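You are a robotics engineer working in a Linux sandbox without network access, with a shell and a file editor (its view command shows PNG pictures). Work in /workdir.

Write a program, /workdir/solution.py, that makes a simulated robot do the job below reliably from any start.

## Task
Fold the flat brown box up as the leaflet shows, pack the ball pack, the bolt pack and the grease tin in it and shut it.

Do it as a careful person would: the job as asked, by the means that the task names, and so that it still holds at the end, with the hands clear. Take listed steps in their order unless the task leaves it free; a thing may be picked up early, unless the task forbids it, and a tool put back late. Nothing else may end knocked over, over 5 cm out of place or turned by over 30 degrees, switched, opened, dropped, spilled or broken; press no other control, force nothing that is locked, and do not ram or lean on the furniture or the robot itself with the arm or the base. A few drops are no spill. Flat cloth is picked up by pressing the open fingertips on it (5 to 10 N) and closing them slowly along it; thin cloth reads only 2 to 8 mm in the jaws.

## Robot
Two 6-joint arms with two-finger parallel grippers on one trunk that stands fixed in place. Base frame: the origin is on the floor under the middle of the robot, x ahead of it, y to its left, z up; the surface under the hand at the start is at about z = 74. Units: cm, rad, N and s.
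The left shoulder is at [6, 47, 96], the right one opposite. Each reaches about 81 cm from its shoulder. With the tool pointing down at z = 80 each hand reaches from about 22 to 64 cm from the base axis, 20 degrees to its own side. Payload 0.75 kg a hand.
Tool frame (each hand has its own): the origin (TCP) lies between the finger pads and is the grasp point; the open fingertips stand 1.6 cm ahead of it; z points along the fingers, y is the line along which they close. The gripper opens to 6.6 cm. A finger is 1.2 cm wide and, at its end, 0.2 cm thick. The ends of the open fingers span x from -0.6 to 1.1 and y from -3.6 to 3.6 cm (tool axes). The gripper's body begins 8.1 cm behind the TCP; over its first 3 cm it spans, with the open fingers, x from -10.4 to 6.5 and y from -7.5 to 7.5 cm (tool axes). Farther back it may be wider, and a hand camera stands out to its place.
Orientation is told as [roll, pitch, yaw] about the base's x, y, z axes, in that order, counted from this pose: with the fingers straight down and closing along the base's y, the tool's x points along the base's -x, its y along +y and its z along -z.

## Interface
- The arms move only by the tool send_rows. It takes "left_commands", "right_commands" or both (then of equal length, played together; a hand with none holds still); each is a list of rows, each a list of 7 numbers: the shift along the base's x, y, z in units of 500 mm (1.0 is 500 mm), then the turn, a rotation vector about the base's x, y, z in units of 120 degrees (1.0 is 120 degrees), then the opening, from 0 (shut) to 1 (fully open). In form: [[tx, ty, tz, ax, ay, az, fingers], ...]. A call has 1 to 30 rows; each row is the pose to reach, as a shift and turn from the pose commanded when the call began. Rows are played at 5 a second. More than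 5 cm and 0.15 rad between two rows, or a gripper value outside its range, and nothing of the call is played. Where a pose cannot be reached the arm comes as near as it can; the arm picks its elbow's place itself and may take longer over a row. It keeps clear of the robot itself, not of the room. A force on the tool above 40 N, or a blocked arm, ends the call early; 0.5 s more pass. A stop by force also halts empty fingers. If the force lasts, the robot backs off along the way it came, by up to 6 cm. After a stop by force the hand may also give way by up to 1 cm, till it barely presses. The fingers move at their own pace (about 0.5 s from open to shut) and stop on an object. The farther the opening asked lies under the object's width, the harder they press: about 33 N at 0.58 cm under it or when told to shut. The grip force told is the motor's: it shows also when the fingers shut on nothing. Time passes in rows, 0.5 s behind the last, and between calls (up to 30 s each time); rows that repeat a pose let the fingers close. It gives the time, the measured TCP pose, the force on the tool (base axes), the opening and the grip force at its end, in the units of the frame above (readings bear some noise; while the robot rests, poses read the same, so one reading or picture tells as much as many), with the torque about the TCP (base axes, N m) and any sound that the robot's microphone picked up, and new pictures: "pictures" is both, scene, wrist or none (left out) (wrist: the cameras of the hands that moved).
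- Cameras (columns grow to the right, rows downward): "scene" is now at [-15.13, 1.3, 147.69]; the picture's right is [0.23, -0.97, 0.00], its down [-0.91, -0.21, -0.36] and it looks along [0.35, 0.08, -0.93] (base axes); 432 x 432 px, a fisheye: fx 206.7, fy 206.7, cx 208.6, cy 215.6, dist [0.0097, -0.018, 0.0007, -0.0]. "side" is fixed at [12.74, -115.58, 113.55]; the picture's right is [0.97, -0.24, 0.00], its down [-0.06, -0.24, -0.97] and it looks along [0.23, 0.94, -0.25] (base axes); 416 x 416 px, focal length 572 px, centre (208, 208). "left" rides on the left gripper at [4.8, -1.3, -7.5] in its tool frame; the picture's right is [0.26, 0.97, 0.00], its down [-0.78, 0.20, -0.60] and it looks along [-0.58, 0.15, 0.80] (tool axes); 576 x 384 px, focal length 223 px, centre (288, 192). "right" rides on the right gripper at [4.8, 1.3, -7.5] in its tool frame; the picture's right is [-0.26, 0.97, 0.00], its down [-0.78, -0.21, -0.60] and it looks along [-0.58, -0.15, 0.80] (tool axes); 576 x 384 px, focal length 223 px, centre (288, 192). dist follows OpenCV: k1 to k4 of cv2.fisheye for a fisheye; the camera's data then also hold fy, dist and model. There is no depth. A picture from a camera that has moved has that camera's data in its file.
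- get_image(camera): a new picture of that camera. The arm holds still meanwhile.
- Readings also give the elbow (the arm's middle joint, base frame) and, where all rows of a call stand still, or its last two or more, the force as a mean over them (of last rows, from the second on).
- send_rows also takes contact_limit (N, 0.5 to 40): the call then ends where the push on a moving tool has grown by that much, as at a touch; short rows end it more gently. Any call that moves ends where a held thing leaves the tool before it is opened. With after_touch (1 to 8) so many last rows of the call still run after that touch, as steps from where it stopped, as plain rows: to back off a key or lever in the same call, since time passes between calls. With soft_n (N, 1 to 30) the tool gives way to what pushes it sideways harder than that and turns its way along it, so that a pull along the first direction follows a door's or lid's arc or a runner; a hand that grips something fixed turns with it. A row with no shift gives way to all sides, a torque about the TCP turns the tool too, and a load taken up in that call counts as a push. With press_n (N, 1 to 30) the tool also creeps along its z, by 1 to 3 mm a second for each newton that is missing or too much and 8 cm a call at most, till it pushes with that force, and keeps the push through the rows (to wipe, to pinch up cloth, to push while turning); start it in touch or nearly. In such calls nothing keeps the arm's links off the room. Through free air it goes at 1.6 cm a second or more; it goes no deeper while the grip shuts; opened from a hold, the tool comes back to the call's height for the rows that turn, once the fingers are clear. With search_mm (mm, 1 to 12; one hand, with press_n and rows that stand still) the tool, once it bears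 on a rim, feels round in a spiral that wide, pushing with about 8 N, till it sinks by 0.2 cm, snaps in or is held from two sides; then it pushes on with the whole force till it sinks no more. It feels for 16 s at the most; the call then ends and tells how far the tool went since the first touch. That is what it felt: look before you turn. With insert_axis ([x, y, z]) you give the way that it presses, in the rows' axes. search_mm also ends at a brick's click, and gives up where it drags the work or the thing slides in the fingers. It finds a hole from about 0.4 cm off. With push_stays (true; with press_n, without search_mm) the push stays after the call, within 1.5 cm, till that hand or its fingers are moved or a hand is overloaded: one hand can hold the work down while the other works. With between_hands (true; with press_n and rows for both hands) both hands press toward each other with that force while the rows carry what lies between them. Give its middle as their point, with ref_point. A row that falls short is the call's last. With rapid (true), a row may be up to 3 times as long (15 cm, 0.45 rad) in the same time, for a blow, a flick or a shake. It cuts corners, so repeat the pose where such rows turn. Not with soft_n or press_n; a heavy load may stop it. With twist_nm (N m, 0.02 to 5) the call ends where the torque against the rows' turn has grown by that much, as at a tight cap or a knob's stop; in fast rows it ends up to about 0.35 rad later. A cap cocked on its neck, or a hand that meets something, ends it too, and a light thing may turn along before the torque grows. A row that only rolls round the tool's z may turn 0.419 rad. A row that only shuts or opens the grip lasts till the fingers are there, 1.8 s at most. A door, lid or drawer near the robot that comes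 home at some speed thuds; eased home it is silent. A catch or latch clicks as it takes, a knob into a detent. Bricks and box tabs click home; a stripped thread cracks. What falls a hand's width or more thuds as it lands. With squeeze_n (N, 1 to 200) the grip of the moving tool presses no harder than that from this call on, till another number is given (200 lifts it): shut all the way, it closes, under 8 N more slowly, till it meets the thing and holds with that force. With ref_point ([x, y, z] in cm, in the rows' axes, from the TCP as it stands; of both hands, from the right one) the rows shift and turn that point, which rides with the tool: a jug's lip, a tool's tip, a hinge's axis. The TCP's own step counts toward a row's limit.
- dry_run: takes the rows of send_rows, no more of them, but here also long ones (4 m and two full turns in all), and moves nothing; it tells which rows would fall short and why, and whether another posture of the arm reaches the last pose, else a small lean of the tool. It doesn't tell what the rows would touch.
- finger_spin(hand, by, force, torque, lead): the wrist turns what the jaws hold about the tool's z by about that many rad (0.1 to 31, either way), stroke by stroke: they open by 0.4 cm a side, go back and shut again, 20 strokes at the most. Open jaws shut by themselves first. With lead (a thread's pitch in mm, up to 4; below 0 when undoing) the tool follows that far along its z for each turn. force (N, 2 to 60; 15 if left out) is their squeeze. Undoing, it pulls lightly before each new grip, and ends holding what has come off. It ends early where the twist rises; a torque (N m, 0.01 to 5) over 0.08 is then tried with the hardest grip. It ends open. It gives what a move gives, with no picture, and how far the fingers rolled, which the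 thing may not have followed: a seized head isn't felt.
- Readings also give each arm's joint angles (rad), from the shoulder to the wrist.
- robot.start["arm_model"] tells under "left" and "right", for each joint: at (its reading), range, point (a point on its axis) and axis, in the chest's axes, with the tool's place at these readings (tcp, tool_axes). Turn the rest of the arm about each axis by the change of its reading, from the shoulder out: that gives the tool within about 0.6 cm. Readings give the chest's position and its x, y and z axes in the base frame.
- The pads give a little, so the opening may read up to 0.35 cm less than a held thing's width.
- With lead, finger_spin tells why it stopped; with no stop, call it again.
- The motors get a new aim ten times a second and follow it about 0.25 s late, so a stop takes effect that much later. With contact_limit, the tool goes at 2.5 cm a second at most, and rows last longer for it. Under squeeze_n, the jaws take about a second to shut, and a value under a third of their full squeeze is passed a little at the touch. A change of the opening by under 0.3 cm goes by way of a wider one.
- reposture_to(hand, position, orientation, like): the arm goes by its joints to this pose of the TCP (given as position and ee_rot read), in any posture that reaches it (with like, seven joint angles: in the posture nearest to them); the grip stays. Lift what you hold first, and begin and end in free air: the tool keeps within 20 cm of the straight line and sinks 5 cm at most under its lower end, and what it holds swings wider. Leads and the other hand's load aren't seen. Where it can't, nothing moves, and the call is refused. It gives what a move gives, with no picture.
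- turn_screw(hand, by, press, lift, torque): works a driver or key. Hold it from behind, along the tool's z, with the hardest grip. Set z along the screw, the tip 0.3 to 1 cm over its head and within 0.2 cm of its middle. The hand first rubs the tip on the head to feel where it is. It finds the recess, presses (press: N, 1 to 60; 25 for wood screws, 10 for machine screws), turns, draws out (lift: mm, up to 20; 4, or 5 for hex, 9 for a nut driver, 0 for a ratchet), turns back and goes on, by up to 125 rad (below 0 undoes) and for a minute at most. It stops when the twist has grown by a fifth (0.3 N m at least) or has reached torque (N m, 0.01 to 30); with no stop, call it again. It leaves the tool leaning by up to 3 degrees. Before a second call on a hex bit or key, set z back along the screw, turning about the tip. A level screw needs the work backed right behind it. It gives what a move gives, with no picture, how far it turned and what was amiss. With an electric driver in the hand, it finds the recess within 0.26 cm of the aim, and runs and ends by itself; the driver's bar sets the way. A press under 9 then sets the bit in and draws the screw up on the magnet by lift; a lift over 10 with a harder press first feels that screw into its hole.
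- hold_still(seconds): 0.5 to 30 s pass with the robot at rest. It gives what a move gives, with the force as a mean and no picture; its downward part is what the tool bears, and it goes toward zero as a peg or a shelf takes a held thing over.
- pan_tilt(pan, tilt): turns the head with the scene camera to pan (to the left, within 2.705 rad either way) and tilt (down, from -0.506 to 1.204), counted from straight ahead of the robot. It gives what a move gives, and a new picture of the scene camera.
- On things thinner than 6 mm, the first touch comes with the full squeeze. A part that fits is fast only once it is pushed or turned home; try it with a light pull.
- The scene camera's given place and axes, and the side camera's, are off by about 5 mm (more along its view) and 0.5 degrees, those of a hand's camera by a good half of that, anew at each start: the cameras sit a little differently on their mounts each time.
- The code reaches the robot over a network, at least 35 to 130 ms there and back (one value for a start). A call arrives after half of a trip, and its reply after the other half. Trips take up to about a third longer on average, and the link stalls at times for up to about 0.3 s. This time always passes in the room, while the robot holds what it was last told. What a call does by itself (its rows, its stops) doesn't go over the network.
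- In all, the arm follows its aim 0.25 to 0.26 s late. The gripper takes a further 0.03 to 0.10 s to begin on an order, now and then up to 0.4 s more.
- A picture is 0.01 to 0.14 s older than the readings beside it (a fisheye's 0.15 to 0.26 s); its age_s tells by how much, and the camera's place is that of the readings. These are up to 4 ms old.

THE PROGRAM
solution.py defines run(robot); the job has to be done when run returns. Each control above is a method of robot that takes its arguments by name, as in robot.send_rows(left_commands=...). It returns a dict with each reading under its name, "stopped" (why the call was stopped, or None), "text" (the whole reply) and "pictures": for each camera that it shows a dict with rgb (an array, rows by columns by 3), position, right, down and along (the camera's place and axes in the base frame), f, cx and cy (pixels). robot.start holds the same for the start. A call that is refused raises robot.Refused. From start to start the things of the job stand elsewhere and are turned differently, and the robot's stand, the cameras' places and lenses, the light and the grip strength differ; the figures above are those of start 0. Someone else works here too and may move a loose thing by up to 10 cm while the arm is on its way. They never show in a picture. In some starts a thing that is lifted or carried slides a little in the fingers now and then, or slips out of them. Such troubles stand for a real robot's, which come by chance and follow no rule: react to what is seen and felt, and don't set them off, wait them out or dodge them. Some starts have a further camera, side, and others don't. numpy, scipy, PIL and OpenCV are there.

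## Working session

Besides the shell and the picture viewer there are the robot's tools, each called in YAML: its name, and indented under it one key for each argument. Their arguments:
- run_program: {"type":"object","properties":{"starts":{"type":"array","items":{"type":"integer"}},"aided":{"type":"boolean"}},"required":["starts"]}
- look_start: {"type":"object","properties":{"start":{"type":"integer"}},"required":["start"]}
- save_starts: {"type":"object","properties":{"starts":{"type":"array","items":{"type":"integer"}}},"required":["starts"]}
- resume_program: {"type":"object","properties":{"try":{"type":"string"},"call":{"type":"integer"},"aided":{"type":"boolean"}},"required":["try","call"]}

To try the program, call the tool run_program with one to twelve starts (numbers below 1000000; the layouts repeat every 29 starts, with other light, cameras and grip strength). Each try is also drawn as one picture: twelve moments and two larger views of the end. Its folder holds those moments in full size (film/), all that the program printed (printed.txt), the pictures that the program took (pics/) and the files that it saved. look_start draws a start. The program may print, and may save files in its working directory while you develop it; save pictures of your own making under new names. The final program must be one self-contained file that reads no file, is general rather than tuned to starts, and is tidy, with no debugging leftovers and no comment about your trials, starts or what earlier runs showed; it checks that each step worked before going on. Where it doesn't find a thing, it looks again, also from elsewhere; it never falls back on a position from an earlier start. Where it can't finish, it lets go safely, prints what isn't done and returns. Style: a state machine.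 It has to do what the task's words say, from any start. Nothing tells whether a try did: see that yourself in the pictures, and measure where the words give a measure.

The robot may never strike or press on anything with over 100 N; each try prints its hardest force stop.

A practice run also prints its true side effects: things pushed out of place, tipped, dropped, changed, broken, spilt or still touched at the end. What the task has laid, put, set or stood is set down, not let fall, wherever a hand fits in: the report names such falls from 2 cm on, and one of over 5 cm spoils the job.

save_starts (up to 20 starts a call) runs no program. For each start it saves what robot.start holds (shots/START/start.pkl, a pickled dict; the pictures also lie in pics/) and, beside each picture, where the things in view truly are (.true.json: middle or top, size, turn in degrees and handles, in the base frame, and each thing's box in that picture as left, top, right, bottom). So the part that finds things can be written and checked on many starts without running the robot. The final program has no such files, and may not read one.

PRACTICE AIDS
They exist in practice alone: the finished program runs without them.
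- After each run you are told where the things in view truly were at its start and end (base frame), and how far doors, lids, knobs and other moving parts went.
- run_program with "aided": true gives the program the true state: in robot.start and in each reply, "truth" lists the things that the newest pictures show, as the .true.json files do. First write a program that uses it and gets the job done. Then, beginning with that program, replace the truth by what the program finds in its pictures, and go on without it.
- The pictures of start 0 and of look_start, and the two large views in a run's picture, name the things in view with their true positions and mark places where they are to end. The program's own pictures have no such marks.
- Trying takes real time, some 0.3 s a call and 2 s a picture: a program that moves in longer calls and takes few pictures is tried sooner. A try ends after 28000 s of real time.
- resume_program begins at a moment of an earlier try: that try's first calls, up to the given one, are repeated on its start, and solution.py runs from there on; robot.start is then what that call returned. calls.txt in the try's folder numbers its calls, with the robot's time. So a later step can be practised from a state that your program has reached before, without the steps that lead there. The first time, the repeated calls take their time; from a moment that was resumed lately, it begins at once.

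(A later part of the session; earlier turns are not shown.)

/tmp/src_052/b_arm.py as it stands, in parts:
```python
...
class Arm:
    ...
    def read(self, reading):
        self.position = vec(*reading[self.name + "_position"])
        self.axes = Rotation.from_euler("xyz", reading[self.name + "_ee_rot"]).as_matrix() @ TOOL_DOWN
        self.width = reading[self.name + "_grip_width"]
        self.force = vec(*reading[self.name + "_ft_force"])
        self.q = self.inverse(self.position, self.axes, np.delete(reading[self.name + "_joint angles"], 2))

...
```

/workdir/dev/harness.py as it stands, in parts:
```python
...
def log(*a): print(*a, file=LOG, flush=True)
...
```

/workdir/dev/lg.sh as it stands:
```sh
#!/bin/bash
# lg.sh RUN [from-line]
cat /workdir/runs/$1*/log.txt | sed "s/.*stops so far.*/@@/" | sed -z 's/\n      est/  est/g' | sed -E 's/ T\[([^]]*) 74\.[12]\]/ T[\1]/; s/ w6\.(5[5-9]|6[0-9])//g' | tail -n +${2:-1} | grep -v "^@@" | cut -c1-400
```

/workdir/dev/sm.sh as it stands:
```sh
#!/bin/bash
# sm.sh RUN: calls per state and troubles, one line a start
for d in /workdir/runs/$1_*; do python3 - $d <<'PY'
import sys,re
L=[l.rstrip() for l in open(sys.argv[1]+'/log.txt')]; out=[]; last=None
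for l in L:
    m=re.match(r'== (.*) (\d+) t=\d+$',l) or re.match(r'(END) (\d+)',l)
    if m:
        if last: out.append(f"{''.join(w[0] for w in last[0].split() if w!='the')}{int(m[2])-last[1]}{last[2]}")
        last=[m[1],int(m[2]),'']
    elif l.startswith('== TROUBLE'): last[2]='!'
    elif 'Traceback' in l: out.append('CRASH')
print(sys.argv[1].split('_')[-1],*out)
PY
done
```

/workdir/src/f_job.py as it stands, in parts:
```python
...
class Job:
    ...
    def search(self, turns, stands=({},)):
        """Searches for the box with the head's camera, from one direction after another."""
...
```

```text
truly, parts that move: flat brown box right side turns from 90 (shut) to 0 (open) degrees: -0 at the start, -0 to 154.3 on the way, 89.5 at the end; flat brown box right back ear turns from 90 (shut) to 0 (open) degrees: 0 at the start, -57.1 to 144.5 on the way, 90 at the end; flat brown box back wall turns from 90 (shut) to 0 (open) degrees: -0 at the start, -0.8 to 90.5 on the way, 90.4 at the end; flat brown box right front ear turns from 90 (shut) to 0 (open) degrees: -0 at the start, -57.2 to 144.7 on the way, 89.6 at the end; flat brown box front wall turns from 90 (shut) to 0 (open) degrees: -0 at the start, -1.1 to 90.5 on the way, 89.5 at the end; flat brown box wall top turns from 90 (shut) to 0 (open) degrees: -0 at the start, -0.3 to 98.1 on the way, 88.6 at the end; flat brown box right lid wing turns from 90 (shut) to 0 (open) degrees: 0 at the start, 0 to 115.9 on the way, 88 at the end; flat brown box lid turns from 90 (shut) to 0 (open) degrees: 0 at the start, -1.1 to 92 on the way, 92 at the end
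The box is folded, packed and shut.

start 41: the program ran to its end; ended at 772 s after 422 calls; force stops 0; side effects: none; picture: runs/061_start41/film.png
truly, at the start (base frame, cm): flat brown box middle [43.5, -8.3, 74.1], turned 174.0 degrees; ball pack middle [31.2, 21.9, 75.0], turned -119.0 degrees; flat brown box inside top [43.5, -8.5, 74.3], turned 174.0 degrees; bolt pack middle [60.9, 26.3, 75.0], turned 112.0 degrees; grease tin middle [57.4, 13.7, 75.0], turned 44.0 degrees; flat brown box right side middle [32.3, -7.2, 74.1], turned to -0.0 degrees (shut 90.0, open 0.0); flat brown box right back ear middle [31.2, -17.9, 74.1], turned to 0.0 degrees (shut 90.0, open 0.0); flat brown box back wall middle [42.5, -19.1, 74.1], turned to -0.0 degrees (shut 90.0, open 0.0); flat brown box right front ear middle [33.3, 3.5, 74.1], turned to -0.0 degrees (shut 90.0, open 0.0); flat brown box inner wall middle [45.1, 8.4, 74.1], turned to -0.0 degrees (shut 90.0, open 0.0); flat brown box front wall middle [44.6, 2.5, 74.1], turned to -0.0 degrees (shut 90.0, open 0.0); flat brown box right lid wing middle [31.2, -28.7, 74.1], turned to 0.0 degrees (shut 90.0, open 0.0); flat brown box wall top middle [44.9, 5.4, 74.1], turned to -0.0 degrees (shut 90.0, open 0.0); flat brown box lid middle [41.5, -29.3, 74.1], turned to 0.0 degrees (shut 90.0, open 0.0); flat brown box left side middle [54.8, -9.4, 74.1], turned to -0.0 degrees (shut 90.0, open 0.0); flat brown box left back ear middle [53.7, -20.1, 74.1], turned to 0.0 degrees (shut 90.0, open 0.0)
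truly, at the end (base frame, cm): flat brown box middle [38.8, -3.9, 74.1], turned -174.0 degrees; ball pack middle [35.7, -1.3, 75.3], turned -85.0 degrees; flat brown box inside top [38.9, -4.0, 74.3], turned -174.0 degrees; bolt pack middle [41.4, -0.6, 75.3], turned 96.0 degrees; grease tin middle [39.2, -7.2, 75.3], turned 18.0 degrees; flat brown box wall top middle [38.0, 3.9, 79.5], turned to 89.1 degrees (shut 90.0, open 0.0); flat brown box front wall middle [38.0, 4.3, 76.8], turned to 89.5 degrees (shut 90.0, open 0.0); flat brown box right back ear middle [34.0, -12.3, 76.8], turned to 90.0 degrees (shut 90.0, open 0.0); flat brown box back wall middle [39.7, -12.0, 76.8], turned to 90.4 degrees (shut 90.0, open 0.0); flat brown box left front ear middle [43.7, 4.5, 76.8], turned to 89.6 degrees (shut 90.0, open 0.0); flat brown box inner wall middle [38.1, 3.6, 76.8], turned to 90.1 degrees (shut 90.0, open 0.0); flat brown box lid flap middle [38.1, 3.2, 76.6], turned to 88.2 degrees (shut 90.0, open 0.0); flat brown box right front ear middle [32.3, 3.3, 76.8], turned to 89.6 degrees (shut 90.0, open 0.0); flat brown box left back ear middle [45.4, -11.0, 76.8], turned to 90.0 degrees (shut 90.0, open 0.0); flat brown box lid middle [38.9, -4.3, 79.1], turned to 92.0 degrees (shut 90.0, open 0.0); flat brown box right lid wing middle [30.6, -5.0, 77.1], turned to 88.0 degrees (shut 90.0, open 0.0)
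truly, parts that move: flat brown box right side turns from 90 (shut) to 0 (open) degrees: -0 at the start, -0 to 154.7 on the way, 89.5 at the end; flat brown box right back ear turns from 90 (shut) to 0 (open) degrees: 0 at the start, -58.4 to 144.5 on the way, 90 at the end; flat brown box back wall turns from 90 (shut) to 0 (open) degrees: -0 at the start, -1.1 to 90.5 on the way, 90.4 at the end; flat brown box right front ear turns from 90 (shut) to 0 (open) degrees: -0 at the start, -58.5 to 144.9 on the way, 89.6 at the end; flat brown box inner wall turns from 90 (shut) to 0 (open) degrees: -0 at the start, -0 to 101.7 on the way, 90.1 at the end; flat brown box front wall turns from 90 (shut) to 0 (open) degrees: -0 at the start, -0.5 to 90.5 on the way, 89.5 at the end; flat brown box right lid wing turns from 90 (shut) to 0 (open) degrees: 0 at the start, 0 to 116.2 on the way, 88 at the end; flat brown box wall top turns from 90 (shut) to 0 (open) degrees: -0 at the start, -0.3 to 97.9 on the way, 89.1 at the end
The box is folded, packed and shut.

start 39: the program ran to its end; ended at 840 s after 465 calls; force stops 1, the hardest at 40 N; side effects: none; picture: runs/061_start39/film.png
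truly, at the start (base frame, cm): flat brown box middle [37.2, -9.1, 74.1], turned -178.0 degrees; ball pack middle [41.8, 13.8, 75.0], turned -167.0 degrees; flat brown box inside top [37.3, -9.2, 74.3], turned -178.0 degrees; bolt pack middle [51.6, 19.8, 75.0], turned 133.0 degrees; grease tin middle [34.9, 25.0, 75.0], turned 126.0 degrees; flat brown box right side middle [25.9, -9.4, 74.1], turned to -0.0 degrees (shut 90.0, open 0.0); flat brown box back wall middle [37.5, -19.9, 74.1], turned to -0.0 degrees (shut 90.0, open 0.0); flat brown box front wall middle [36.9, 1.8, 74.1], turned to -0.0 degrees (shut 90.0, open 0.0); flat brown box right back ear middle [26.3, -20.1, 74.1], turned to 0.0 degrees (shut 90.0, open 0.0); flat brown box right front ear middle [25.7, 1.4, 74.1], turned to -0.0 degrees (shut 90.0, open 0.0); flat brown box left side middle [48.6, -8.7, 74.1], turned to -0.0 degrees (shut 90.0, open 0.0); flat brown box wall top middle [36.9, 4.7, 74.1], turned to -0.0 degrees (shut 90.0, open 0.0); flat brown box inner wall middle [36.8, 7.7, 74.1], turned to -0.0 degrees (shut 90.0, open 0.0); flat brown box left back ear middle [48.8, -19.5, 74.1], turned to 0.0 degrees (shut 90.0, open 0.0); flat brown box left front ear middle [48.2, 2.0, 74.1], turned to -0.0 degrees (shut 90.0, open 0.0); flat brown box lid middle [37.8, -30.2, 74.1], turned to 0.0 degrees (shut 90.0, open 0.0)
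truly, at the end (base frame, cm): flat brown box middle [38.2, -3.6, 74.1], turned -175.0 degrees; ball pack middle [35.4, -1.4, 75.3], turned 94.0 degrees; flat brown box inside top [38.2, -3.7, 74.3], turned -175.0 degrees; bolt pack middle [41.6, -0.6, 75.3], turned 93.0 degrees; grease tin middle [39.0, -7.1, 75.3], turned 129.0 degrees; flat brown box wall top middle [37.5, 4.2, 79.5], turned to 89.2 degrees (shut 90.0, open 0.0); flat brown box front wall middle [37.5, 4.6, 76.8], turned to 89.5 degrees (shut 90.0, open 0.0); flat brown box inner wall middle [37.5, 3.9, 76.8], turned to 90.1 degrees (shut 90.0, open 0.0); flat brown box right back ear middle [33.2, -11.9, 76.8], turned to 90.0 degrees (shut 90.0, open 0.0); flat brown box left front ear middle [43.2, 4.8, 76.8], turned to 89.6 degrees (shut 90.0, open 0.0); flat brown box back wall middle [39.0, -11.7, 76.8], turned to 90.5 degrees (shut 90.0, open 0.0); flat brown box right front ear middle [31.8, 3.7, 76.8], turned to 89.6 degrees (shut 90.0, open 0.0); flat brown box lid flap middle [37.6, 3.5, 76.6], turned to 88.2 degrees (shut 90.0, open 0.0); flat brown box left back ear middle [44.6, -10.8, 76.8], turned to 90.0 degrees (shut 90.0, open 0.0); flat brown box lid middle [38.3, -4.0, 79.1], turned to 92.0 degrees (shut 90.0, open 0.0); flat brown box right lid wing middle [30.0, -4.5, 77.1], turned to 88.0 degrees (shut 90.0, open 0.0)
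truly, parts that move: flat brown box right side turns from 90 (shut) to 0 (open) degrees: -0 at the start, -0 to 152.9 on the way, 89.5 at the end; flat brown box back wall turns from 90 (shut) to 0 (open) degrees: -0 at the start, -0.3 to 90.5 on the way, 90.5 at the end; flat brown box front wall turns from 90 (shut) to 0 (open) degrees: -0 at the start, -0.9 to 90.5 on the way, 89.5 at the end; flat brown box right back ear turns from 90 (shut) to 0 (open) degrees: 0 at the start, -52 to 144.9 on the way, 90 at the end; flat brown box right front ear turns from 90 (shut) to 0 (open) degrees: -0 at the start, -52.1 to 144.5 on the way, 89.6 at the end; flat brown box left side turns from 90 (shut) to 0 (open) degrees: -0 at the start, -0 to 158.4 on the way, 89.7 at the end; flat brown box wall top turns from 90 (shut) to 0 (open) degrees: -0 at the start, -0.2 to 97 on the way, 89.2 at the end; flat brown box inner wall turns from 90 (shut) to 0 (open) degrees: -0 at the start, -0 to 109.2 on the way, 90.1 at the end
Trouble in 'fold up the near side': stopped in row 6 (left hand): the force on the tool passed its limit at 40 N (the readings are from after the stop); the commanded pose is now the measured one
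The box is folded, packed and shut.

start 45: the program ran to its end; ended at 836 s after 445 calls; force stops 0; side effects: none; picture: runs/061_start45/film.png
truly, at the start (base frame, cm): flat brown box middle [38.9, -12.9, 74.1], turned 161.0 degrees; ball pack middle [31.4, 22.2, 75.0], turned -155.0 degrees; flat brown box inside top [38.9, -13.1, 74.3], turned 161.0 degrees; bolt pack middle [39.8, 13.9, 75.0], turned -10.0 degrees; grease tin middle [52.7, 24.8, 75.0], turned 113.0 degrees; flat brown box right side middle [28.2, -9.2, 74.1], turned to 0.0 degrees (shut 90.0, open 0.0); flat brown box right front ear middle [31.8, 1.0, 74.1], turned to -0.0 degrees (shut 90.0, open 0.0); flat brown box front wall middle [42.5, -2.7, 74.1], turned to 0.0 degrees (shut 90.0, open 0.0); flat brown box right back ear middle [24.7, -19.3, 74.1], turned to 0.0 degrees (shut 90.0, open 0.0); flat brown box back wall middle [35.3, -23.1, 74.1], turned to -0.0 degrees (shut 90.0, open 0.0); flat brown box wall top middle [43.5, 0.1, 74.1], turned to -0.0 degrees (shut 90.0, open 0.0); flat brown box inner wall middle [44.5, 2.9, 74.1], turned to -0.0 degrees (shut 90.0, open 0.0); flat brown box left side middle [49.6, -16.7, 74.1], turned to -0.0 degrees (shut 90.0, open 0.0); flat brown box left front ear middle [53.2, -6.6, 74.1], turned to -0.0 degrees (shut 90.0, open 0.0); flat brown box left back ear middle [46.0, -26.8, 74.1], turned to 0.0 degrees (shut 90.0, open 0.0); flat brown box right lid wing middle [22.1, -29.7, 74.1], turned to 0.0 degrees (shut 90.0, open 0.0)
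truly, at the end (base frame, cm): flat brown box middle [37.8, -3.8, 74.1], turned -176.0 degrees; ball pack middle [34.7, -1.0, 75.3], turned 93.0 degrees; flat brown box inside top [37.8, -4.0, 74.3], turned -176.0 degrees; bolt pack middle [40.8, -0.8, 75.3], turned -87.0 degrees; grease tin middle [38.0, -7.1, 75.3], turned 115.0 degrees; flat brown box wall top middle [37.3, 4.0, 79.5], turned to 89.2 degrees (shut 90.0, open 0.0); flat brown box front wall middle [37.3, 4.3, 76.8], turned to 89.5 degrees (shut 90.0, open 0.0); flat brown box back wall middle [38.3, -11.9, 76.8], turned to 90.4 degrees (shut 90.0, open 0.0); flat brown box right back ear middle [32.6, -12.0, 76.8], turned to 90.0 degrees (shut 90.0, open 0.0); flat brown box inner wall middle [37.3, 3.6, 76.8], turned to 90.0 degrees (shut 90.0, open 0.0); flat brown box left front ear middle [43.1, 4.4, 76.8], turned to 89.6 degrees (shut 90.0, open 0.0); flat brown box right front ear middle [31.6, 3.6, 76.8], turned to 89.6 degrees (shut 90.0, open 0.0); flat brown box lid flap middle [37.4, 3.3, 76.6], turned to 88.3 degrees (shut 90.0, open 0.0); flat brown box left back ear middle [44.0, -11.3, 76.8], turned to 90.0 degrees (shut 90.0, open 0.0); leaflet middle [65.2, -21.6, 87.3], turned -90.0 degrees; flat brown box lid middle [37.9, -4.3, 79.1], turned to 92.0 degrees (shut 90.0, open 0.0)
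truly, parts that move: flat brown box right side turns from 90 (shut) to 0 (open) degrees: 0 at the start, 0 to 152.8 on the way, 89.5 at the end; flat brown box right front ear turns from 90 (shut) to 0 (open) degrees: -0 at the start, -51.9 to 145.1 on the way, 89.6 at the end; flat brown box front wall turns from 90 (shut) to 0 (open) degrees: 0 at the start, -1.3 to 90.5 on the way, 89.5 at the end; flat brown box right back ear turns from 90 (shut) to 0 (open) degrees: 0 at the start, -51.9 to 145.7 on the way, 90 at the end; flat brown box back wall turns from 90 (shut) to 0 (open) degrees: -0 at the start, -0.2 to 90.5 on the way, 90.4 at the end; flat brown box wall top turns from 90 (shut) to 0 (open) degrees: -0 at the start, -0.3 to 97.3 on the way, 89.2 at the end; flat brown box inner wall turns from 90 (shut) to 0 (open) degrees: -0 at the start, -0 to 109 on the way, 90 at the end; flat brown box left side turns from 90 (shut) to 0 (open) degrees: -0 at the start, -0 to 158.2 on the way, 89.5 at the end
The box is folded, packed and shut.

start 46: the program ran to its end; ended at 776 s after 419 calls; force stops 0; side effects: none; picture: runs/061_start46/film.png
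truly, at the start (base frame, cm): flat brown box middle [41.3, -7.7, 74.1], turned -176.0 degrees; ball pack middle [38.9, 20.0, 75.0], turned -5.0 degrees; flat brown box inside top [41.3, -7.9, 74.3], turned -176.0 degrees; bolt pack middle [43.9, 30.0, 75.0], turned -43.0 degrees; grease tin middle [56.6, 18.8, 75.0], turned 65.0 degrees; flat brown box right side middle [30.0, -8.4, 74.1], turned to -0.0 degrees (shut 90.0, open 0.0); flat brown box right front ear middle [29.3, 2.3, 74.1], turned to -0.0 degrees (shut 90.0, open 0.0); flat brown box front wall middle [40.6, 3.1, 74.1], turned to -0.0 degrees (shut 90.0, open 0.0); flat brown box right back ear middle [30.7, -19.2, 74.1], turned to 0.0 degrees (shut 90.0, open 0.0); flat brown box back wall middle [42.0, -18.5, 74.1], turned to -0.0 degrees (shut 90.0, open 0.0); flat brown box wall top middle [40.4, 6.1, 74.1], turned to -0.0 degrees (shut 90.0, open 0.0); flat brown box inner wall middle [40.2, 9.0, 74.1], turned to -0.0 degrees (shut 90.0, open 0.0); flat brown box left side middle [52.6, -7.0, 74.1], turned to -0.0 degrees (shut 90.0, open 0.0); flat brown box left front ear middle [51.9, 3.8, 74.1], turned to -0.0 degrees (shut 90.0, open 0.0); flat brown box left back ear middle [53.3, -17.7, 74.1], turned to 0.0 degrees (shut 90.0, open 0.0); flat brown box right lid wing middle [32.5, -29.8, 74.1], turned to 0.0 degrees (shut 90.0, open 0.0)
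truly, at the end (base frame, cm): flat brown box middle [37.8, -3.5, 74.1], turned -174.0 degrees; ball pack middle [34.6, -0.9, 75.3], turned -83.0 degrees; flat brown box inside top [37.8, -3.7, 74.3], turned -174.0 degrees; bolt pack middle [40.8, -0.2, 75.3], turned -84.0 degrees; grease tin middle [38.4, -7.1, 75.3], turned 41.0 degrees; flat brown box wall top middle [37.0, 4.3, 79.5], turned to 89.3 degrees (shut 90.0, open 0.0); flat brown box front wall middle [36.9, 4.6, 76.8], turned to 89.5 degrees (shut 90.0, open 0.0); flat brown box right back ear middle [33.0, -11.9, 76.8], turned to 90.0 degrees (shut 90.0, open 0.0); flat brown box left front ear middle [42.6, 4.9, 76.8], turned to 89.6 degrees (shut 90.0, open 0.0); flat brown box inner wall middle [37.0, 3.9, 76.8], turned to 89.9 degrees (shut 90.0, open 0.0); flat brown box back wall middle [38.7, -11.6, 76.8], turned to 90.5 degrees (shut 90.0, open 0.0); flat brown box lid flap middle [37.0, 3.6, 76.6], turned to 88.2 degrees (shut 90.0, open 0.0); flat brown box right front ear middle [31.3, 3.6, 76.8], turned to 89.6 degrees (shut 90.0, open 0.0); flat brown box left back ear middle [44.4, -10.7, 76.8], turned to 90.0 degrees (shut 90.0, open 0.0); flat brown box lid middle [37.9, -4.0, 79.1], turned to 92.0 degrees (shut 90.0, open 0.0); flat brown box right lid wing middle [29.6, -4.6, 77.1], turned to 88.0 degrees (shut 90.0, open 0.0)
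truly, parts that move: flat brown box right side turns from 90 (shut) to 0 (open) degrees: -0 at the start, -0.3 to 152.4 on the way, 89.5 at the end; flat brown box right front ear turns from 90 (shut) to 0 (open) degrees: -0 at the start, -50.7 to 145.8 on the way, 89.6 at the end; flat brown box front wall turns from 90 (shut) to 0 (open) degrees: -0 at the start, -0.3 to 90.5 on the way, 89.5 at the end; flat brown box right back ear turns from 90 (shut) to 0 (open) degrees: 0 at the start, -50.6 to 144.5 on the way, 90 at the end; flat brown box back wall turns from 90 (shut) to 0 (open) degrees: -0 at the start, -1.4 to 90.5 on the way, 90.5 at the end; flat brown box wall top turns from 90 (shut) to 0 (open) degrees: -0 at the start, -0.3 to 98.1 on the way, 89.3 at the end; flat brown box inner wall turns from 90 (shut) to 0 (open) degrees: -0 at the start, -0 to 109.3 on the way, 89.9 at the end; flat brown box left side turns from 90 (shut) to 0 (open) degrees: -0 at the start, -0 to 158.4 on the way, 89.9 at the end
The box is folded, packed and shut.

start 48: the program ran to its end; ended at 802 s after 448 calls; force stops 0; side effects: none; picture: runs/061_start48/film.png
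truly, at the start (base frame, cm): flat brown box middle [35.6, -15.1, 74.1], turned 173.0 degrees; ball pack middle [59.4, 8.7, 75.0], turned 121.0 degrees; flat brown box inside top [35.6, -15.2, 74.3], turned 173.0 degrees; bolt pack middle [30.0, 10.7, 75.0], turned -87.0 degrees; grease tin middle [41.0, 23.9, 75.0], turned 159.0 degrees; flat brown box right front ear middle [25.6, -3.1, 74.1], turned to -0.0 degrees (shut 90.0, open 0.0); flat brown box right side middle [24.4, -13.8, 74.1], turned to -0.0 degrees (shut 90.0, open 0.0); flat brown box front wall middle [36.9, -4.3, 74.1], turned to -0.0 degrees (shut 90.0, open 0.0); flat brown box wall top middle [37.2, -1.3, 74.1], turned to -0.0 degrees (shut 90.0, open 0.0); flat brown box inner wall middle [37.6, 1.6, 74.1], turned to -0.0 degrees (shut 90.0, open 0.0); flat brown box right back ear middle [23.1, -24.4, 74.1], turned to 0.0 degrees (shut 90.0, open 0.0); flat brown box back wall middle [34.4, -25.8, 74.1], turned to -0.0 degrees (shut 90.0, open 0.0); flat brown box left front ear middle [48.1, -5.7, 74.1], turned to -0.0 degrees (shut 90.0, open 0.0); flat brown box left side middle [46.9, -16.4, 74.1], turned to -0.0 degrees (shut 90.0, open 0.0); flat brown box left back ear middle [45.6, -27.1, 74.1], turned to 0.0 degrees (shut 90.0, open 0.0); flat brown box right lid wing middle [23.0, -35.2, 74.1], turned to 0.0 degrees (shut 90.0, open 0.0)
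truly, at the end (base frame, cm): flat brown box middle [37.8, -3.1, 74.1], turned -174.0 degrees; ball pack middle [34.6, -0.3, 75.3], turned 95.0 degrees; flat brown box inside top [37.8, -3.3, 74.3], turned -174.0 degrees; bolt pack middle [40.8, 0.1, 75.3], turned -84.0 degrees; grease tin middle [38.3, -6.4, 75.3], turned 163.0 degrees; flat brown box wall top middle [37.1, 4.7, 79.5], turned to 87.8 degrees (shut 90.0, open 0.0); flat brown box front wall middle [37.0, 5.1, 76.8], turned to 89.5 degrees (shut 90.0, open 0.0); flat brown box left front ear middle [42.8, 5.3, 76.8], turned to 89.6 degrees (shut 90.0, open 0.0); flat brown box inner wall middle [37.1, 4.3, 76.9], turned to 91.4 degrees (shut 90.0, open 0.0); flat brown box lid flap middle [37.1, 4.0, 76.6], turned to 88.2 degrees (shut 90.0, open 0.0); flat brown box right front ear middle [31.3, 4.2, 76.8], turned to 89.6 degrees (shut 90.0, open 0.0); flat brown box right back ear middle [32.9, -11.4, 76.8], turned to 90.0 degrees (shut 90.0, open 0.0); flat brown box back wall middle [38.6, -11.2, 76.8], turned to 90.4 degrees (shut 90.0, open 0.0); flat brown box left back ear middle [44.3, -10.3, 76.8], turned to 90.0 degrees (shut 90.0, open 0.0); leaflet middle [64.4, -18.7, 87.3], turned -89.0 degrees; flat brown box lid middle [37.9, -3.5, 79.1], turned to 92.0 degrees (shut 90.0, open 0.0)
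truly, parts that move: flat brown box right front ear turns from 90 (shut) to 0 (open) degrees: -0 at the start, -54.9 to 144.9 on the way, 89.6 at the end; flat brown box right side turns from 90 (shut) to 0 (open) degrees: -0 at the start, -0 to 153.6 on the way, 89.6 at the end; flat brown box front wall turns from 90 (shut) to 0 (open) degrees: -0 at the start, -1 to 90.5 on the way, 89.5 at the end; flat brown box wall top turns from 90 (shut) to 0 (open) degrees: -0 at the start, -0.3 to 97.5 on the way, 87.8 at the end; flat brown box inner wall turns from 90 (shut) to 0 (open) degrees: -0 at the start, -0 to 108.9 on the way, 91.4 at the end; flat brown box right back ear turns from 90 (shut) to 0 (open) degrees: 0 at the start, -54.9 to 145 on the way, 90 at the end; flat brown box back wall turns from 90 (shut) to 0 (open) degrees: -0 at the start, -0.5 to 90.5 on the way, 90.4 at the end; flat brown box left front ear turns from 90 (shut) to 0 (open) degrees: -0 at the start, -68.9 to 144.9 on the way, 89.6 at the end
The box is folded, packed and shut.

start 38: the program ran to its end; ended at 804 s after 440 calls; force stops 0; side effects: none; picture: runs/061_start38/film.png
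truly, at the start (base frame, cm): flat brown box middle [38.0, -3.5, 74.1], turned 160.0 degrees; ball pack middle [28.5, 35.3, 75.0], turned 146.0 degrees; flat brown box inside top [37.9, -3.6, 74.3], turned 160.0 degrees; bolt pack middle [51.1, 26.3, 75.0], turned 105.0 degrees; grease tin middle [29.0, 19.8, 75.0], turned -34.0 degrees; flat brown box right side middle [27.3, 0.4, 74.1], turned to -0.0 degrees (shut 90.0, open 0.0); flat brown box front wall middle [41.7, 6.7, 74.1], turned to -0.0 degrees (shut 90.0, open 0.0); flat brown box right front ear middle [31.0, 10.5, 74.1], turned to -0.0 degrees (shut 90.0, open 0.0); flat brown box wall top middle [42.7, 9.5, 74.1], turned to -0.0 degrees (shut 90.0, open 0.0); flat brown box inner wall middle [43.7, 12.3, 74.1], turned to -0.0 degrees (shut 90.0, open 0.0); flat brown box back wall middle [34.3, -13.6, 74.1], turned to -0.0 degrees (shut 90.0, open 0.0); flat brown box right back ear middle [23.7, -9.7, 74.1], turned to 0.0 degrees (shut 90.0, open 0.0); flat brown box left side middle [48.6, -7.3, 74.1], turned to -0.0 degrees (shut 90.0, open 0.0); flat brown box left front ear middle [52.3, 2.8, 74.1], turned to -0.0 degrees (shut 90.0, open 0.0); flat brown box left back ear middle [44.9, -17.4, 74.1], turned to 0.0 degrees (shut 90.0, open 0.0); leaflet middle [64.4, -4.6, 87.3], turned -91.0 degrees
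truly, at the end (base frame, cm): flat brown box middle [38.3, -3.5, 74.1], turned -173.0 degrees; ball pack middle [35.1, -1.0, 75.3], turned 97.0 degrees; flat brown box inside top [38.4, -3.6, 74.3], turned -173.0 degrees; bolt pack middle [41.2, -0.5, 75.3], turned 96.0 degrees; grease tin middle [38.6, -6.9, 75.3], turned -29.0 degrees; flat brown box wall top middle [37.4, 4.3, 79.5], turned to 87.2 degrees (shut 90.0, open 0.0); flat brown box front wall middle [37.4, 4.7, 76.8], turned to 89.5 degrees (shut 90.0, open 0.0); flat brown box left front ear middle [43.1, 5.0, 76.8], turned to 89.6 degrees (shut 90.0, open 0.0); flat brown box inner wall middle [37.5, 4.0, 76.9], turned to 92.0 degrees (shut 90.0, open 0.0); flat brown box back wall middle [39.3, -11.5, 76.8], turned to 90.3 degrees (shut 90.0, open 0.0); flat brown box lid flap middle [37.5, 3.6, 76.6], turned to 88.2 degrees (shut 90.0, open 0.0); flat brown box left back ear middle [44.9, -10.6, 76.8], turned to 89.9 degrees (shut 90.0, open 0.0); stapler arm middle [68.5, -39.1, 78.1], turned to -0.0 degrees (shut 0.0, open 9.0); flat brown box lid middle [38.4, -3.9, 79.1], turned to 92.1 degrees (shut 90.0, open 0.0); glue stick middle [70.0, 26.0, 78.8], turned -90.0 degrees; masking tape middle [67.0, 39.0, 75.2], turned -90.0 degrees
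truly, parts that move: flat brown box right side turns from 90 (shut) to 0 (open) degrees: -0 at the start, -0 to 155.4 on the way, 89.7 at the end; flat brown box front wall turns from 90 (shut) to 0 (open) degrees: -0 at the start, -0.8 to 90.5 on the way, 89.5 at the end; flat brown box right front ear turns from 90 (shut) to 0 (open) degrees: -0 at the start, -60.9 to 143.8 on the way, 89.6 at the end; flat brown box wall top turns from 90 (shut) to 0 (open) degrees: -0 at the start, -0.2 to 97.4 on the way, 87.2 at the end; flat brown box inner wall turns from 90 (shut) to 0 (open) degrees: -0 at the start, -0 to 108.8 on the way, 92 at the end; flat brown box back wall turns from 90 (shut) to 0 (open) degrees: -0 at the start, -1.2 to 90.5 on the way, 90.3 at the end; flat brown box right back ear turns from 90 (shut) to 0 (open) degrees: 0 at the start, -60.9 to 144.9 on the way, 89.6 at the end; flat brown box left side turns from 90 (shut) to 0 (open) degrees: -0 at the start, -0 to 158.3 on the way, 90.1 at the end
The box is folded, packed and shut.

start 31: the program ran to its end; ended at 807 s after 431 calls; force stops 0; side effects: none; picture: runs/061_start31/film.png
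truly, at the start (base frame, cm): flat brown box middle [40.1, -5.7, 74.1], turned -174.0 degrees; ball pack middle [46.1, 25.3, 75.0], turned -84.0 degrees; flat brown box inside top [40.1, -5.9, 74.3], turned -174.0 degrees; bolt pack middle [58.5, 23.0, 75.0], turned -61.0 degrees; grease tin middle [33.4, 19.6, 75.0], turned -3.0 degrees; flat brown box inner wall middle [38.5, 11.0, 74.1], turned to -0.0 degrees (shut 90.0, open 0.0); flat brown box wall top middle [38.8, 8.1, 74.1], turned to -0.0 degrees (shut 90.0, open 0.0); flat brown box right side middle [28.9, -6.8, 74.1], turned to -0.0 degrees (shut 90.0, open 0.0); flat brown box right front ear middle [27.8, 3.9, 74.1], turned to -0.0 degrees (shut 90.0, open 0.0); flat brown box front wall middle [39.1, 5.1, 74.1], turned to -0.0 degrees (shut 90.0, open 0.0); flat brown box right back ear middle [30.0, -17.5, 74.1], turned to 0.0 degrees (shut 90.0, open 0.0); flat brown box left front ear middle [50.3, 6.1, 74.1], turned to -0.0 degrees (shut 90.0, open 0.0); flat brown box back wall middle [41.2, -16.5, 74.1], turned to -0.0 degrees (shut 90.0, open 0.0); flat brown box left side middle [51.4, -4.6, 74.1], turned to -0.0 degrees (shut 90.0, open 0.0); flat brown box right lid wing middle [32.1, -28.1, 74.1], turned to 0.0 degrees (shut 90.0, open 0.0); flat brown box left back ear middle [52.4, -15.3, 74.1], turned to 0.0 degrees (shut 90.0, open 0.0)
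truly, at the end (base frame, cm): flat brown box middle [38.3, -3.8, 74.1], turned -175.0 degrees; ball pack middle [35.3, -1.3, 75.3], turned -86.0 degrees; flat brown box inside top [38.3, -4.0, 74.3], turned -175.0 degrees; bolt pack middle [41.1, -0.7, 75.3], turned -86.0 degrees; grease tin middle [38.6, -7.4, 75.3], turned 0.0 degrees; flat brown box wall top middle [37.7, 4.0, 79.5], turned to 89.3 degrees (shut 90.0, open 0.0); flat brown box front wall middle [37.6, 4.3, 76.8], turned to 89.5 degrees (shut 90.0, open 0.0); flat brown box right back ear middle [33.3, -12.1, 76.8], turned to 89.8 degrees (shut 90.0, open 0.0); flat brown box back wall middle [39.0, -12.0, 76.8], turned to 90.3 degrees (shut 90.0, open 0.0); flat brown box inner wall middle [37.7, 3.6, 76.8], turned to 89.9 degrees (shut 90.0, open 0.0); flat brown box left front ear middle [43.4, 4.4, 76.8], turned to 89.6 degrees (shut 90.0, open 0.0); flat brown box right front ear middle [31.9, 3.5, 76.8], turned to 89.6 degrees (shut 90.0, open 0.0); flat brown box lid flap middle [37.7, 3.2, 76.6], turned to 89.3 degrees (shut 90.0, open 0.0); flat brown box left back ear middle [44.7, -11.2, 76.8], turned to 89.8 degrees (shut 90.0, open 0.0); flat brown box lid middle [38.4, -4.3, 79.1], turned to 92.2 degrees (shut 90.0, open 0.0); flat brown box right lid wing middle [30.1, -4.8, 77.1], turned to 88.0 degrees (shut 90.0, open 0.0)
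truly, parts that move: flat brown box inner wall turns from 90 (shut) to 0 (open) degrees: -0 at the start, -0 to 108.9 on the way, 89.9 at the end; flat brown box wall top turns from 90 (shut) to 0 (open) degrees: -0 at the start, -0.3 to 96.2 on the way, 89.3 at the end; flat brown box right side turns from 90 (shut) to 0 (open) degrees: -0 at the start, -0 to 154 on the way, 89.6 at the end; flat brown box right front ear turns from 90 (shut) to 0 (open) degrees: -0 at the start, -56.1 to 145.6 on the way, 89.6 at the end; flat brown box front wall turns from 90 (shut) to 0 (open) degrees: -0 at the start, -0.1 to 90.5 on the way, 89.5 at the end; flat brown box right back ear turns from 90 (shut) to 0 (open) degrees: 0 at the start, -56.1 to 145.1 on the way, 89.8 at the end; flat brown box left front ear turns from 90 (shut) to 0 (open) degrees: -0 at the start, -68.8 to 145 on the way, 89.6 at the end; flat brown box back wall turns from 90 (shut) to 0 (open) degrees: -0 at the start, -0.3 to 90.5 on the way, 90.3 at the end
The box is folded, packed and shut.

start 32: the program ran to its end; ended at 784 s after 419 calls; force stops 0; side effects: none; picture: runs/061_start32/film.png
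truly, at the start (base frame, cm): flat brown box middle [40.8, -5.9, 74.1], turned 158.0 degrees; ball pack middle [30.8, 17.8, 75.0], turned -58.0 degrees; flat brown box inside top [40.7, -6.1, 74.3], turned 158.0 degrees; bolt pack middle [51.4, 17.1, 75.0], turned 53.0 degrees; grease tin middle [49.5, 25.8, 75.0], turned 107.0 degrees; flat brown box right side middle [30.3, -1.6, 74.1], turned to -0.0 degrees (shut 90.0, open 0.0); flat brown box right back ear middle [26.3, -11.6, 74.1], turned to 0.0 degrees (shut 90.0, open 0.0); flat brown box back wall middle [36.7, -15.9, 74.1], turned to -0.0 degrees (shut 90.0, open 0.0); flat brown box right front ear middle [34.4, 8.3, 74.1], turned to -0.0 degrees (shut 90.0, open 0.0); flat brown box right lid wing middle [23.2, -21.9, 74.1], turned to 0.0 degrees (shut 90.0, open 0.0); flat brown box inner wall middle [47.2, 9.6, 74.1], turned to -0.0 degrees (shut 90.0, open 0.0); flat brown box front wall middle [44.9, 4.1, 74.1], turned to -0.0 degrees (shut 90.0, open 0.0); flat brown box lid middle [32.8, -25.5, 74.1], turned to -0.0 degrees (shut 90.0, open 0.0); flat brown box wall top middle [46.1, 6.9, 74.1], turned to -0.0 degrees (shut 90.0, open 0.0); flat brown box left side middle [51.3, -10.2, 74.1], turned to -0.0 degrees (shut 90.0, open 0.0); flat brown box left back ear middle [47.2, -20.1, 74.1], turned to 0.0 degrees (shut 90.0, open 0.0)
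truly, at the end (base frame, cm): flat brown box middle [38.2, -3.3, 74.1], turned -175.0 degrees; ball pack middle [35.0, -0.7, 75.3], turned -84.0 degrees; flat brown box inside top [38.2, -3.5, 74.3], turned -175.0 degrees; bolt pack middle [41.3, -0.3, 75.3], turned -86.0 degrees; grease tin middle [38.7, -6.8, 75.3], turned 111.0 degrees; flat brown box wall top middle [37.5, 4.5, 79.5], turned to 88.7 degrees (shut 90.0, open 0.0); flat brown box front wall middle [37.4, 4.8, 76.8], turned to 89.5 degrees (shut 90.0, open 0.0); flat brown box inner wall middle [37.5, 4.1, 76.9], turned to 90.5 degrees (shut 90.0, open 0.0); flat brown box left front ear middle [43.2, 5.0, 76.8], turned to 89.6 degrees (shut 90.0, open 0.0); flat brown box right front ear middle [31.8, 3.9, 76.8], turned to 89.6 degrees (shut 90.0, open 0.0); flat brown box lid flap middle [37.5, 3.8, 76.6], turned to 88.3 degrees (shut 90.0, open 0.0); flat brown box right back ear middle [33.3, -11.7, 76.8], turned to 90.0 degrees (shut 90.0, open 0.0); flat brown box back wall middle [39.0, -11.4, 76.8], turned to 90.4 degrees (shut 90.0, open 0.0); flat brown box left back ear middle [44.7, -10.6, 76.8], turned to 90.0 degrees (shut 90.0, open 0.0); flat brown box lid middle [38.3, -3.8, 79.1], turned to 92.0 degrees (shut 90.0, open 0.0); flat brown box right lid wing middle [30.0, -4.3, 77.1], turned to 88.0 degrees (shut 90.0, open 0.0)
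truly, parts that move: flat brown box right side turns from 90 (shut) to 0 (open) degrees: -0 at the start, -0 to 153.4 on the way, 89.5 at the end; flat brown box right back ear turns from 90 (shut) to 0 (open) degrees: 0 at the start, -53.8 to 144.9 on the way, 90 at the end; flat brown box back wall turns from 90 (shut) to 0 (open) degrees: -0 at the start, -2.2 to 90.5 on the way, 90.4 at the end; flat brown box right front ear turns from 90 (shut) to 0 (open) degrees: -0 at the start, -53.9 to 144.8 on the way, 89.6 at the end; flat brown box right lid wing turns from 90 (shut) to 0 (open) degrees: 0 at the start, 0 to 114.2 on the way, 88 at the end; flat brown box inner wall turns from 90 (shut) to 0 (open) degrees: -0 at the start, -0 to 101.1 on the way, 90.5 at the end; flat brown box front wall turns from 90 (shut) to 0 (open) degrees: -0 at the start, -0.1 to 90.5 on the way, 89.5 at the end; flat brown box lid turns from 90 (shut) to 0 (open) degrees: -0 at the start, -0.8 to 92 on the way, 92 at the end
The box is folded, packed and shut.

start 33: the program ran to its end; ended at 783 s after 422 calls; force stops 0; side effects: none; picture: runs/061_start33/film.png
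truly, at the start (base frame, cm): flat brown box middle [36.9, -10.9, 74.1], turned 172.0 degrees; ball pack middle [32.3, 12.2, 75.0], turned -5.0 degrees; flat brown box inside top [36.8, -11.1, 74.3], turned 172.0 degrees; bolt pack middle [45.7, 21.0, 75.0], turned -79.0 degrees; grease tin middle [52.1, 8.5, 75.0], turned 5.0 degrees; flat brown box right side middle [25.7, -9.3, 74.1], turned to -0.0 degrees (shut 90.0, open 0.0); flat brown box back wall middle [35.4, -21.6, 74.1], turned to -0.0 degrees (shut 90.0, open 0.0); flat brown box front wall middle [38.4, -0.2, 74.1], turned to -0.0 degrees (shut 90.0, open 0.0); flat brown box right back ear middle [24.2, -20.0, 74.1], turned to 0.0 degrees (shut 90.0, open 0.0); flat brown box left side middle [48.1, -12.5, 74.1], turned to -0.0 degrees (shut 90.0, open 0.0); flat brown box right front ear middle [27.2, 1.3, 74.1], turned to -0.0 degrees (shut 90.0, open 0.0); flat brown box wall top middle [38.8, 2.8, 74.1], turned to -0.0 degrees (shut 90.0, open 0.0); flat brown box left back ear middle [46.6, -23.1, 74.1], turned to 0.0 degrees (shut 90.0, open 0.0); flat brown box inner wall middle [39.2, 5.7, 74.1], turned to -0.0 degrees (shut 90.0, open 0.0); flat brown box left front ear middle [49.5, -1.8, 74.1], turned to -0.0 degrees (shut 90.0, open 0.0); flat brown box lid middle [33.9, -31.8, 74.1], turned to 0.0 degrees (shut 90.0, open 0.0)
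truly, at the end (base frame, cm): flat brown box middle [38.9, -2.8, 74.1], turned -174.0 degrees; ball pack middle [35.7, -0.2, 75.3], turned -85.0 degrees; flat brown box inside top [38.9, -2.9, 74.3], turned -174.0 degrees; bolt pack middle [41.9, 0.4, 75.3], turned -85.0 degrees; grease tin middle [39.4, -6.0, 75.3], turned -17.0 degrees; flat brown box wall top middle [38.1, 5.1, 79.5], turned to 88.8 degrees (shut 90.0, open 0.0); flat brown box front wall middle [38.1, 5.4, 76.8], turned to 89.5 degrees (shut 90.0, open 0.0); flat brown box inner wall middle [38.1, 4.7, 76.9], turned to 90.4 degrees (shut 90.0, open 0.0); flat brown box left front ear middle [43.8, 5.6, 76.8], turned to 89.6 degrees (shut 90.0, open 0.0); flat brown box lid flap middle [38.2, 4.3, 76.6], turned to 88.2 degrees (shut 90.0, open 0.0); flat brown box right front ear middle [32.4, 4.4, 76.8], turned to 89.6 degrees (shut 90.0, open 0.0); flat brown box right back ear middle [34.0, -11.1, 76.8], turned to 90.0 degrees (shut 90.0, open 0.0); flat brown box back wall middle [39.8, -10.8, 76.8], turned to 90.4 degrees (shut 90.0, open 0.0); flat brown box left back ear middle [45.4, -9.9, 76.8], turned to 90.0 degrees (shut 90.0, open 0.0); leaflet middle [64.9, -19.0, 87.3], turned -90.0 degrees; flat brown box lid middle [39.0, -3.2, 79.1], turned to 92.0 degrees (shut 90.0, open 0.0)
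truly, parts that move: flat brown box right side turns from 90 (shut) to 0 (open) degrees: -0 at the start, -0 to 153.2 on the way, 89.6 at the end; flat brown box back wall turns from 90 (shut) to 0 (open) degrees: -0 at the start, -1.1 to 90.5 on the way, 90.4 at the end; flat brown box front wall turns from 90 (shut) to 0 (open) degrees: -0 at the start, -0.1 to 90.5 on the way, 89.5 at the end; flat brown box right back ear turns from 90 (shut) to 0 (open) degrees: 0 at the start, -53.5 to 144.9 on the way, 90 at the end; flat brown box left side turns from 90 (shut) to 0 (open) degrees: -0 at the start, -0 to 158.2 on the way, 89.7 at the end; flat brown box right front ear turns from 90 (shut) to 0 (open) degrees: -0 at the start, -53.5 to 145.6 on the way, 89.6 at the end; flat brown box wall top turns from 90 (shut) to 0 (open) degrees: -0 at the start, -0.3 to 97.3 on the way, 88.8 at the end; flat brown box left back ear turns from 90 (shut) to 0 (open) degrees: 0 at the start, -67.5 to 145.2 on the way, 90 at the end
The box is folded, packed and shut.
```

```bash
cd /workdir; dev/sm.sh 061; dev/lg.sh 061_start39 | grep -n -B22 -A6 "TROUBLE" | cut -c1-210
```

```text
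start30 fb9 cw23 fufs47 funs37 fibe26 cwa3 fife44 fufw21 rfwoe6 lit14 ffw45 fnw26 ff35 rl25 pbp15 pbp15 pgt15 tlo14 tiw13 tif9 pls6 thaastiss4
start31 fb9 cw32 fufs38 funs29 fibe26 cwa3 fife35 fufw19 rfwoe6 lit14 ffw44 fnw33 ff27 rl25 pbp15 pbp15 pgt15 tlo14 tiw13 tif9 pls6 thaastiss4
start32 fb9 cw26 fufs47 funs29 fibe26 cwa3 fife35 fufw19 rfwoe6 lit14 ffw35 fnw26 ff28 rl25 pbp15 pbp15 pgt15 tlo14 tiw13 tif9 pls6 thaastiss4
start33 fb9 cw36 fufs37 funs29 fibe26 cwa3 fife35 fufw21 rfwoe6 lit15 ffw35 fnw26 ff28 rl25 pbp15 pbp15 pgt15 tlo14 tiw13 tif9 pls6 thaastiss4
start38 fb9 cw22 fufs47 funs35 fibe26 cwa7 fife35 fufw21 rfwoe6 lit15 ffw44 fnw26 ff27 rl25 pbp19 pbp15 pgt15 tlo14 tiw13 tif9 pls6 thaastiss4
start39 fb9 cw34 fufs38 funs19! funs29 fibe26 cwa3 fife44 fufw21 rfwoe6 lit23 ffw44 fnw26 ff27 rl25 pbp15 pbp15 pgt15 tlo14 tiw13 tif9 pls6 thaastiss4
start41 fb9 cw25 fufs38 funs29 fibe26 cwa3 fife35 fufw21 rfwoe6 lit17 ffw44 fnw26 ff27 rl25 pbp15 pbp15 pgt15 tlo14 tiw13 tif9 pls6 thaastiss4
start43 fb9 cw34 fufs54 funs38 fibe26 cwa3 fife35 fufw20 rfwoe6 lit14 ffw45 fnw26 ff56 rl34 pbp15 pbp15 pgt15 tlo14 tiw13 tif9 pls6 thaastiss4
start45 fb9 cw34 fufs47 funs29 fibe26 cwa3 fife35 fufw21 rfwoe6 lit14 ffw44 fnw26 ff35 rl25 pbp15 pbp15 pgt15 tlo14 tiw13 tif9 pls6 thaastiss4
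start46 fb9 cw23 fufs38 funs27 fibe26 cwa3 fife35 fufw21 rfwoe6 lit14 ffw45 fnw26 ff28 rl25 pbp17 pbp15 pgt15 tlo14 tiw13 tif9 pls6 thaastiss4
start47 fb9 cw23 fufs38 funs27 fibe26 cwa3 fife35 fufw21 rfwoe7 lit16 ffw35 fnw26 ff27 rl25 pbp15 pbp15 pgt15 tlo14 tiw13 tif9 pls6 thaastiss4
start48 fb9 cw27 fufs38 funs37 fibe26 cwa5 fife35 fufw21 rfwoe6 lit17 ffw44 fnw26 ff28 rl25 pbp28 pbp15 pgt15 tlo14 tiw13 tif9 pls6 thaastiss4
93-75 hinge -> 157.43
94-76 t=126 |r [1.46 -5.49 2.41] d[-0.30 0.01 -0.37] e0.5 F[0 -1 4]
95-76 hinge -> 156.61
96-77 t=128 |r [1.48 -5.49 2.43] d[-0.28 0.01 -0.35] e0.5 F[0 0 4]
97-78 t=131 |r [9.41 -5.49 9.47] d[0.04 0.01 -0.11] e0.2 F[-1 -0 -3]
98-79 favours {'far side': 35.6, 'far front ear': -8.0, 'far back ear': -8.0} {'far side': 8.9, 'far front ear': -2.0, 'far back ear': -2.0} -> 0.8
99-79 favours {'far side': 62.3, 'far front ear': -14.0, 'far back ear': -14.0} {'far side': 35.6, 'far front ear': -8.0, 'far back ear': -8.0} -> 0.93
100-79 favours {'far side': 89, 'far front ear': -20, 'far back ear': -20} {'far side': 62.3, 'far front ear': -14.0, 'far back ear': -14.0} -> 0.8
101-79 see right 1 est[40.8 -5.8] -0.4 T[41.2 -6.2] -1 FS=91/94 FFE=-20/-39 FBE=-35/-37
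102-80 t=134 |l [-2.04 0.10 8.66] d[0.13 0.04 0.10] e0.4 F[0 0 -3]
103-81 peek scene est[40.8 -5.8] -0.4 T[41.2 -6.3] -1 FS=91/94 FFE=-20/-39 FBE=-35/-37
104-== fold up the near side 81 t=134
105-82 t=136 |r [-11.62 -5.44 8.56] d[-0.14 0.06 0.05] e0.1 F[-2 -5 0]
106-83 t=138 |l [2.31 0.48 1.97] d[-0.19 0.28 -0.09] e0.7 F[-5 4 2]
107-84 see left 1 est[40.7 -5.9] -0.4 T[41.2 -6.3] -1 FS=92/94 FFE=-20/-39 FBE=-35/-37
108-85 t=140 |l [2.67 0.12 0.56] d[0.17 -0.08 -0.00] e1.3 F[-4 3 26]
109-86 t=142 |r [-11.32 -5.54 1.94] d[-0.04 -0.04 0.23] e0.4 F[-2 -2 2]
110-87 see right 1 est[41.0 -6.2] -1.4 T[41.3 -6.3] -1 FS=92/91 FFE=-20/-39 FBE=-36/-37
111-88 t=144 |r [-10.57 -5.37 0.53] d[0.10 0.13 0.02] e0.9 F[-20 -9 14] |l [2.32 0.42 0.58] d[0.08 -0.13 0.01] e1.9 F[-1 9 25] w6.41
112-89   ! stopped in row 6 (left hand): the force on the tool passed its limit at 40 N (the readings are from after the stop); the commanded pose is now the measured one
113-89 STOP stopped in row 6 (left hand): the force on the tool passed its limit at 40 N (the readings are from after the stop); the commanded pose is now the measured one
114-89 t=146 |r [-10.18 -5.64 0.71] d[0.00 0.00 0.00] e0.0 F[-1 -2 0]
115:== TROUBLE fold up the near side 89 stopped in row 6 (left hand): the force on the tool passed its limit at 40 N (the readings are from after the stop); the commanded pose is now the measured one
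116-90 t=148 |l [2.58 0.50 0.65] d[-0.04 0.00 0.01] e0.2 F[-3 1 0]
117-91 t=149 |l [2.45 1.98 8.66] d[-0.12 -0.13 -0.34] e0.5 F[1 -2 -4]
118-92 t=151 |l [0.11 6.01 15.67] d[-0.35 -0.04 -0.33] e0.5 F[5 -6 -1]
119-93 t=153 |r [-10.21 -5.58 0.71] d[-0.03 0.06 -0.00] e0.0 F[0 -1 1]
120-94 t=155 |r [-10.72 -6.34 8.66] d[-0.18 -0.09 -0.34] e0.2 F[-0 -1 -3]
121-95 t=156 |r [-12.58 -10.27 15.71] d[-0.14 0.03 -0.29] e0.1 F[2 5 -0]
```

```bash
cd /workdir; for d in runs/061_*; do python3 - $d <<'E'
import sys,re
L=open(sys.argv[1]+'/log.txt').read().split('\n')
for i,l in enumerate(L):
    if l.startswith('== lock its tabs'):
        j=i-1
        g=lambda l:' '.join(f"{k}={m[1]}" for k in('FW','WT','IW') if (m:=re.search(k+r'=[-0-9]+/([-0-9]+)',l)))
        r=[k for k in range(i) if L[k].startswith('== roll the')]
        o=[]
        for k in range(i+1,len(L)):
            if L[k].startswith('=='): break
            if m:=re.search(r'\|l .*? w([0-9.]+)',L[k]): o.append(m[1])
            if 'heard' in L[k]: o.append('CLICK')
            if 'stopped' in L[k]: o.append('stop')
        print(sys.argv[1][5:], g(L[r[-1]-1]) if r else '','|',g(L[j]),'|',*o[:-1])
E
done; grep -h "  !" runs/061_*/log.txt | sed 's/^[0-9]* *//; s/row [0-9]*/row/' | cut -c1-110 | sort | uniq -c | sort -rn | head -20
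```

```text
061_start30 FW=50 WT=5 IW=12 | FW=88 WT=97 IW=35 | 2.89 0.81 CLICK 0.87 6.61 6.61 0.00 0.00
061_start31 FW=49 WT=3 IW=21 | FW=90 WT=96 IW=38 | 2.63 0.80 CLICK 0.90 6.61 6.61 0.01 0.01
061_start32 FW=49 WT=1 IW=20 | FW=88 WT=90 IW=41 | 2.86 0.81 CLICK 0.89 6.62 6.62 0.00 0.00
061_start33 FW=51 WT=5 IW=13 | FW=88 WT=97 IW=31 | stop 2.92 2.92 0.85 CLICK 0.90 6.60 6.60 0.00 0.00
061_start38 FW=51 WT=8 IW=12 | FW=88 WT=97 IW=36 | 2.80 0.84 0.84 6.59 6.59 0.02 CLICK 0.02
061_start39 FW=51 WT=6 IW=13 | FW=88 WT=97 IW=34 | stop 3.18 3.18 2.17 3.15 1.90 2.78 1.74 2.69 1.42 2.40 0.84 CLICK 0.89 6.61 6.61 0.00 0.00
061_start41 FW=51 WT=5 IW=13 | FW=90 WT=98 IW=30 | stop 2.63 2.63 1.84 2.79 0.82 CLICK 0.90 6.58 6.58 0.02 0.02
061_start43 FW=46 IW=12 | FW=90 WT=98 IW=32 | 3.07 0.82 CLICK 0.91 6.60 6.60 0.01 0.01
061_start45 FW=50 WT=8 IW=14 | FW=88 WT=97 IW=36 | 2.76 0.81 CLICK 0.91 6.60 6.60 0.00 0.00
061_start46 FW=49 WT=8 IW=11 | FW=88 WT=97 IW=32 | 2.88 0.84 CLICK 0.84 6.60 6.60 0.01 0.01
061_start47 FW=51 WT=2 IW=17 | FW=89 WT=97 IW=36 | stop 2.89 2.89 0.80 0.80 6.60 6.60 0.00 CLICK 0.00
061_start48 FW=50 WT=7 IW=9 | FW=88 WT=97 IW=31 | stop 2.95 2.95 1.51 2.47 0.83 CLICK 0.92 6.59 6.59 0.00 0.00
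     12 ! heard: click, click
      6 ! stopped in row (left hand): the held thing left the tool; the commanded pose is now the measured one
      1 ! stopped in row (left hand): the force on the tool passed its limit at 40 N (the readings are from after the 
```

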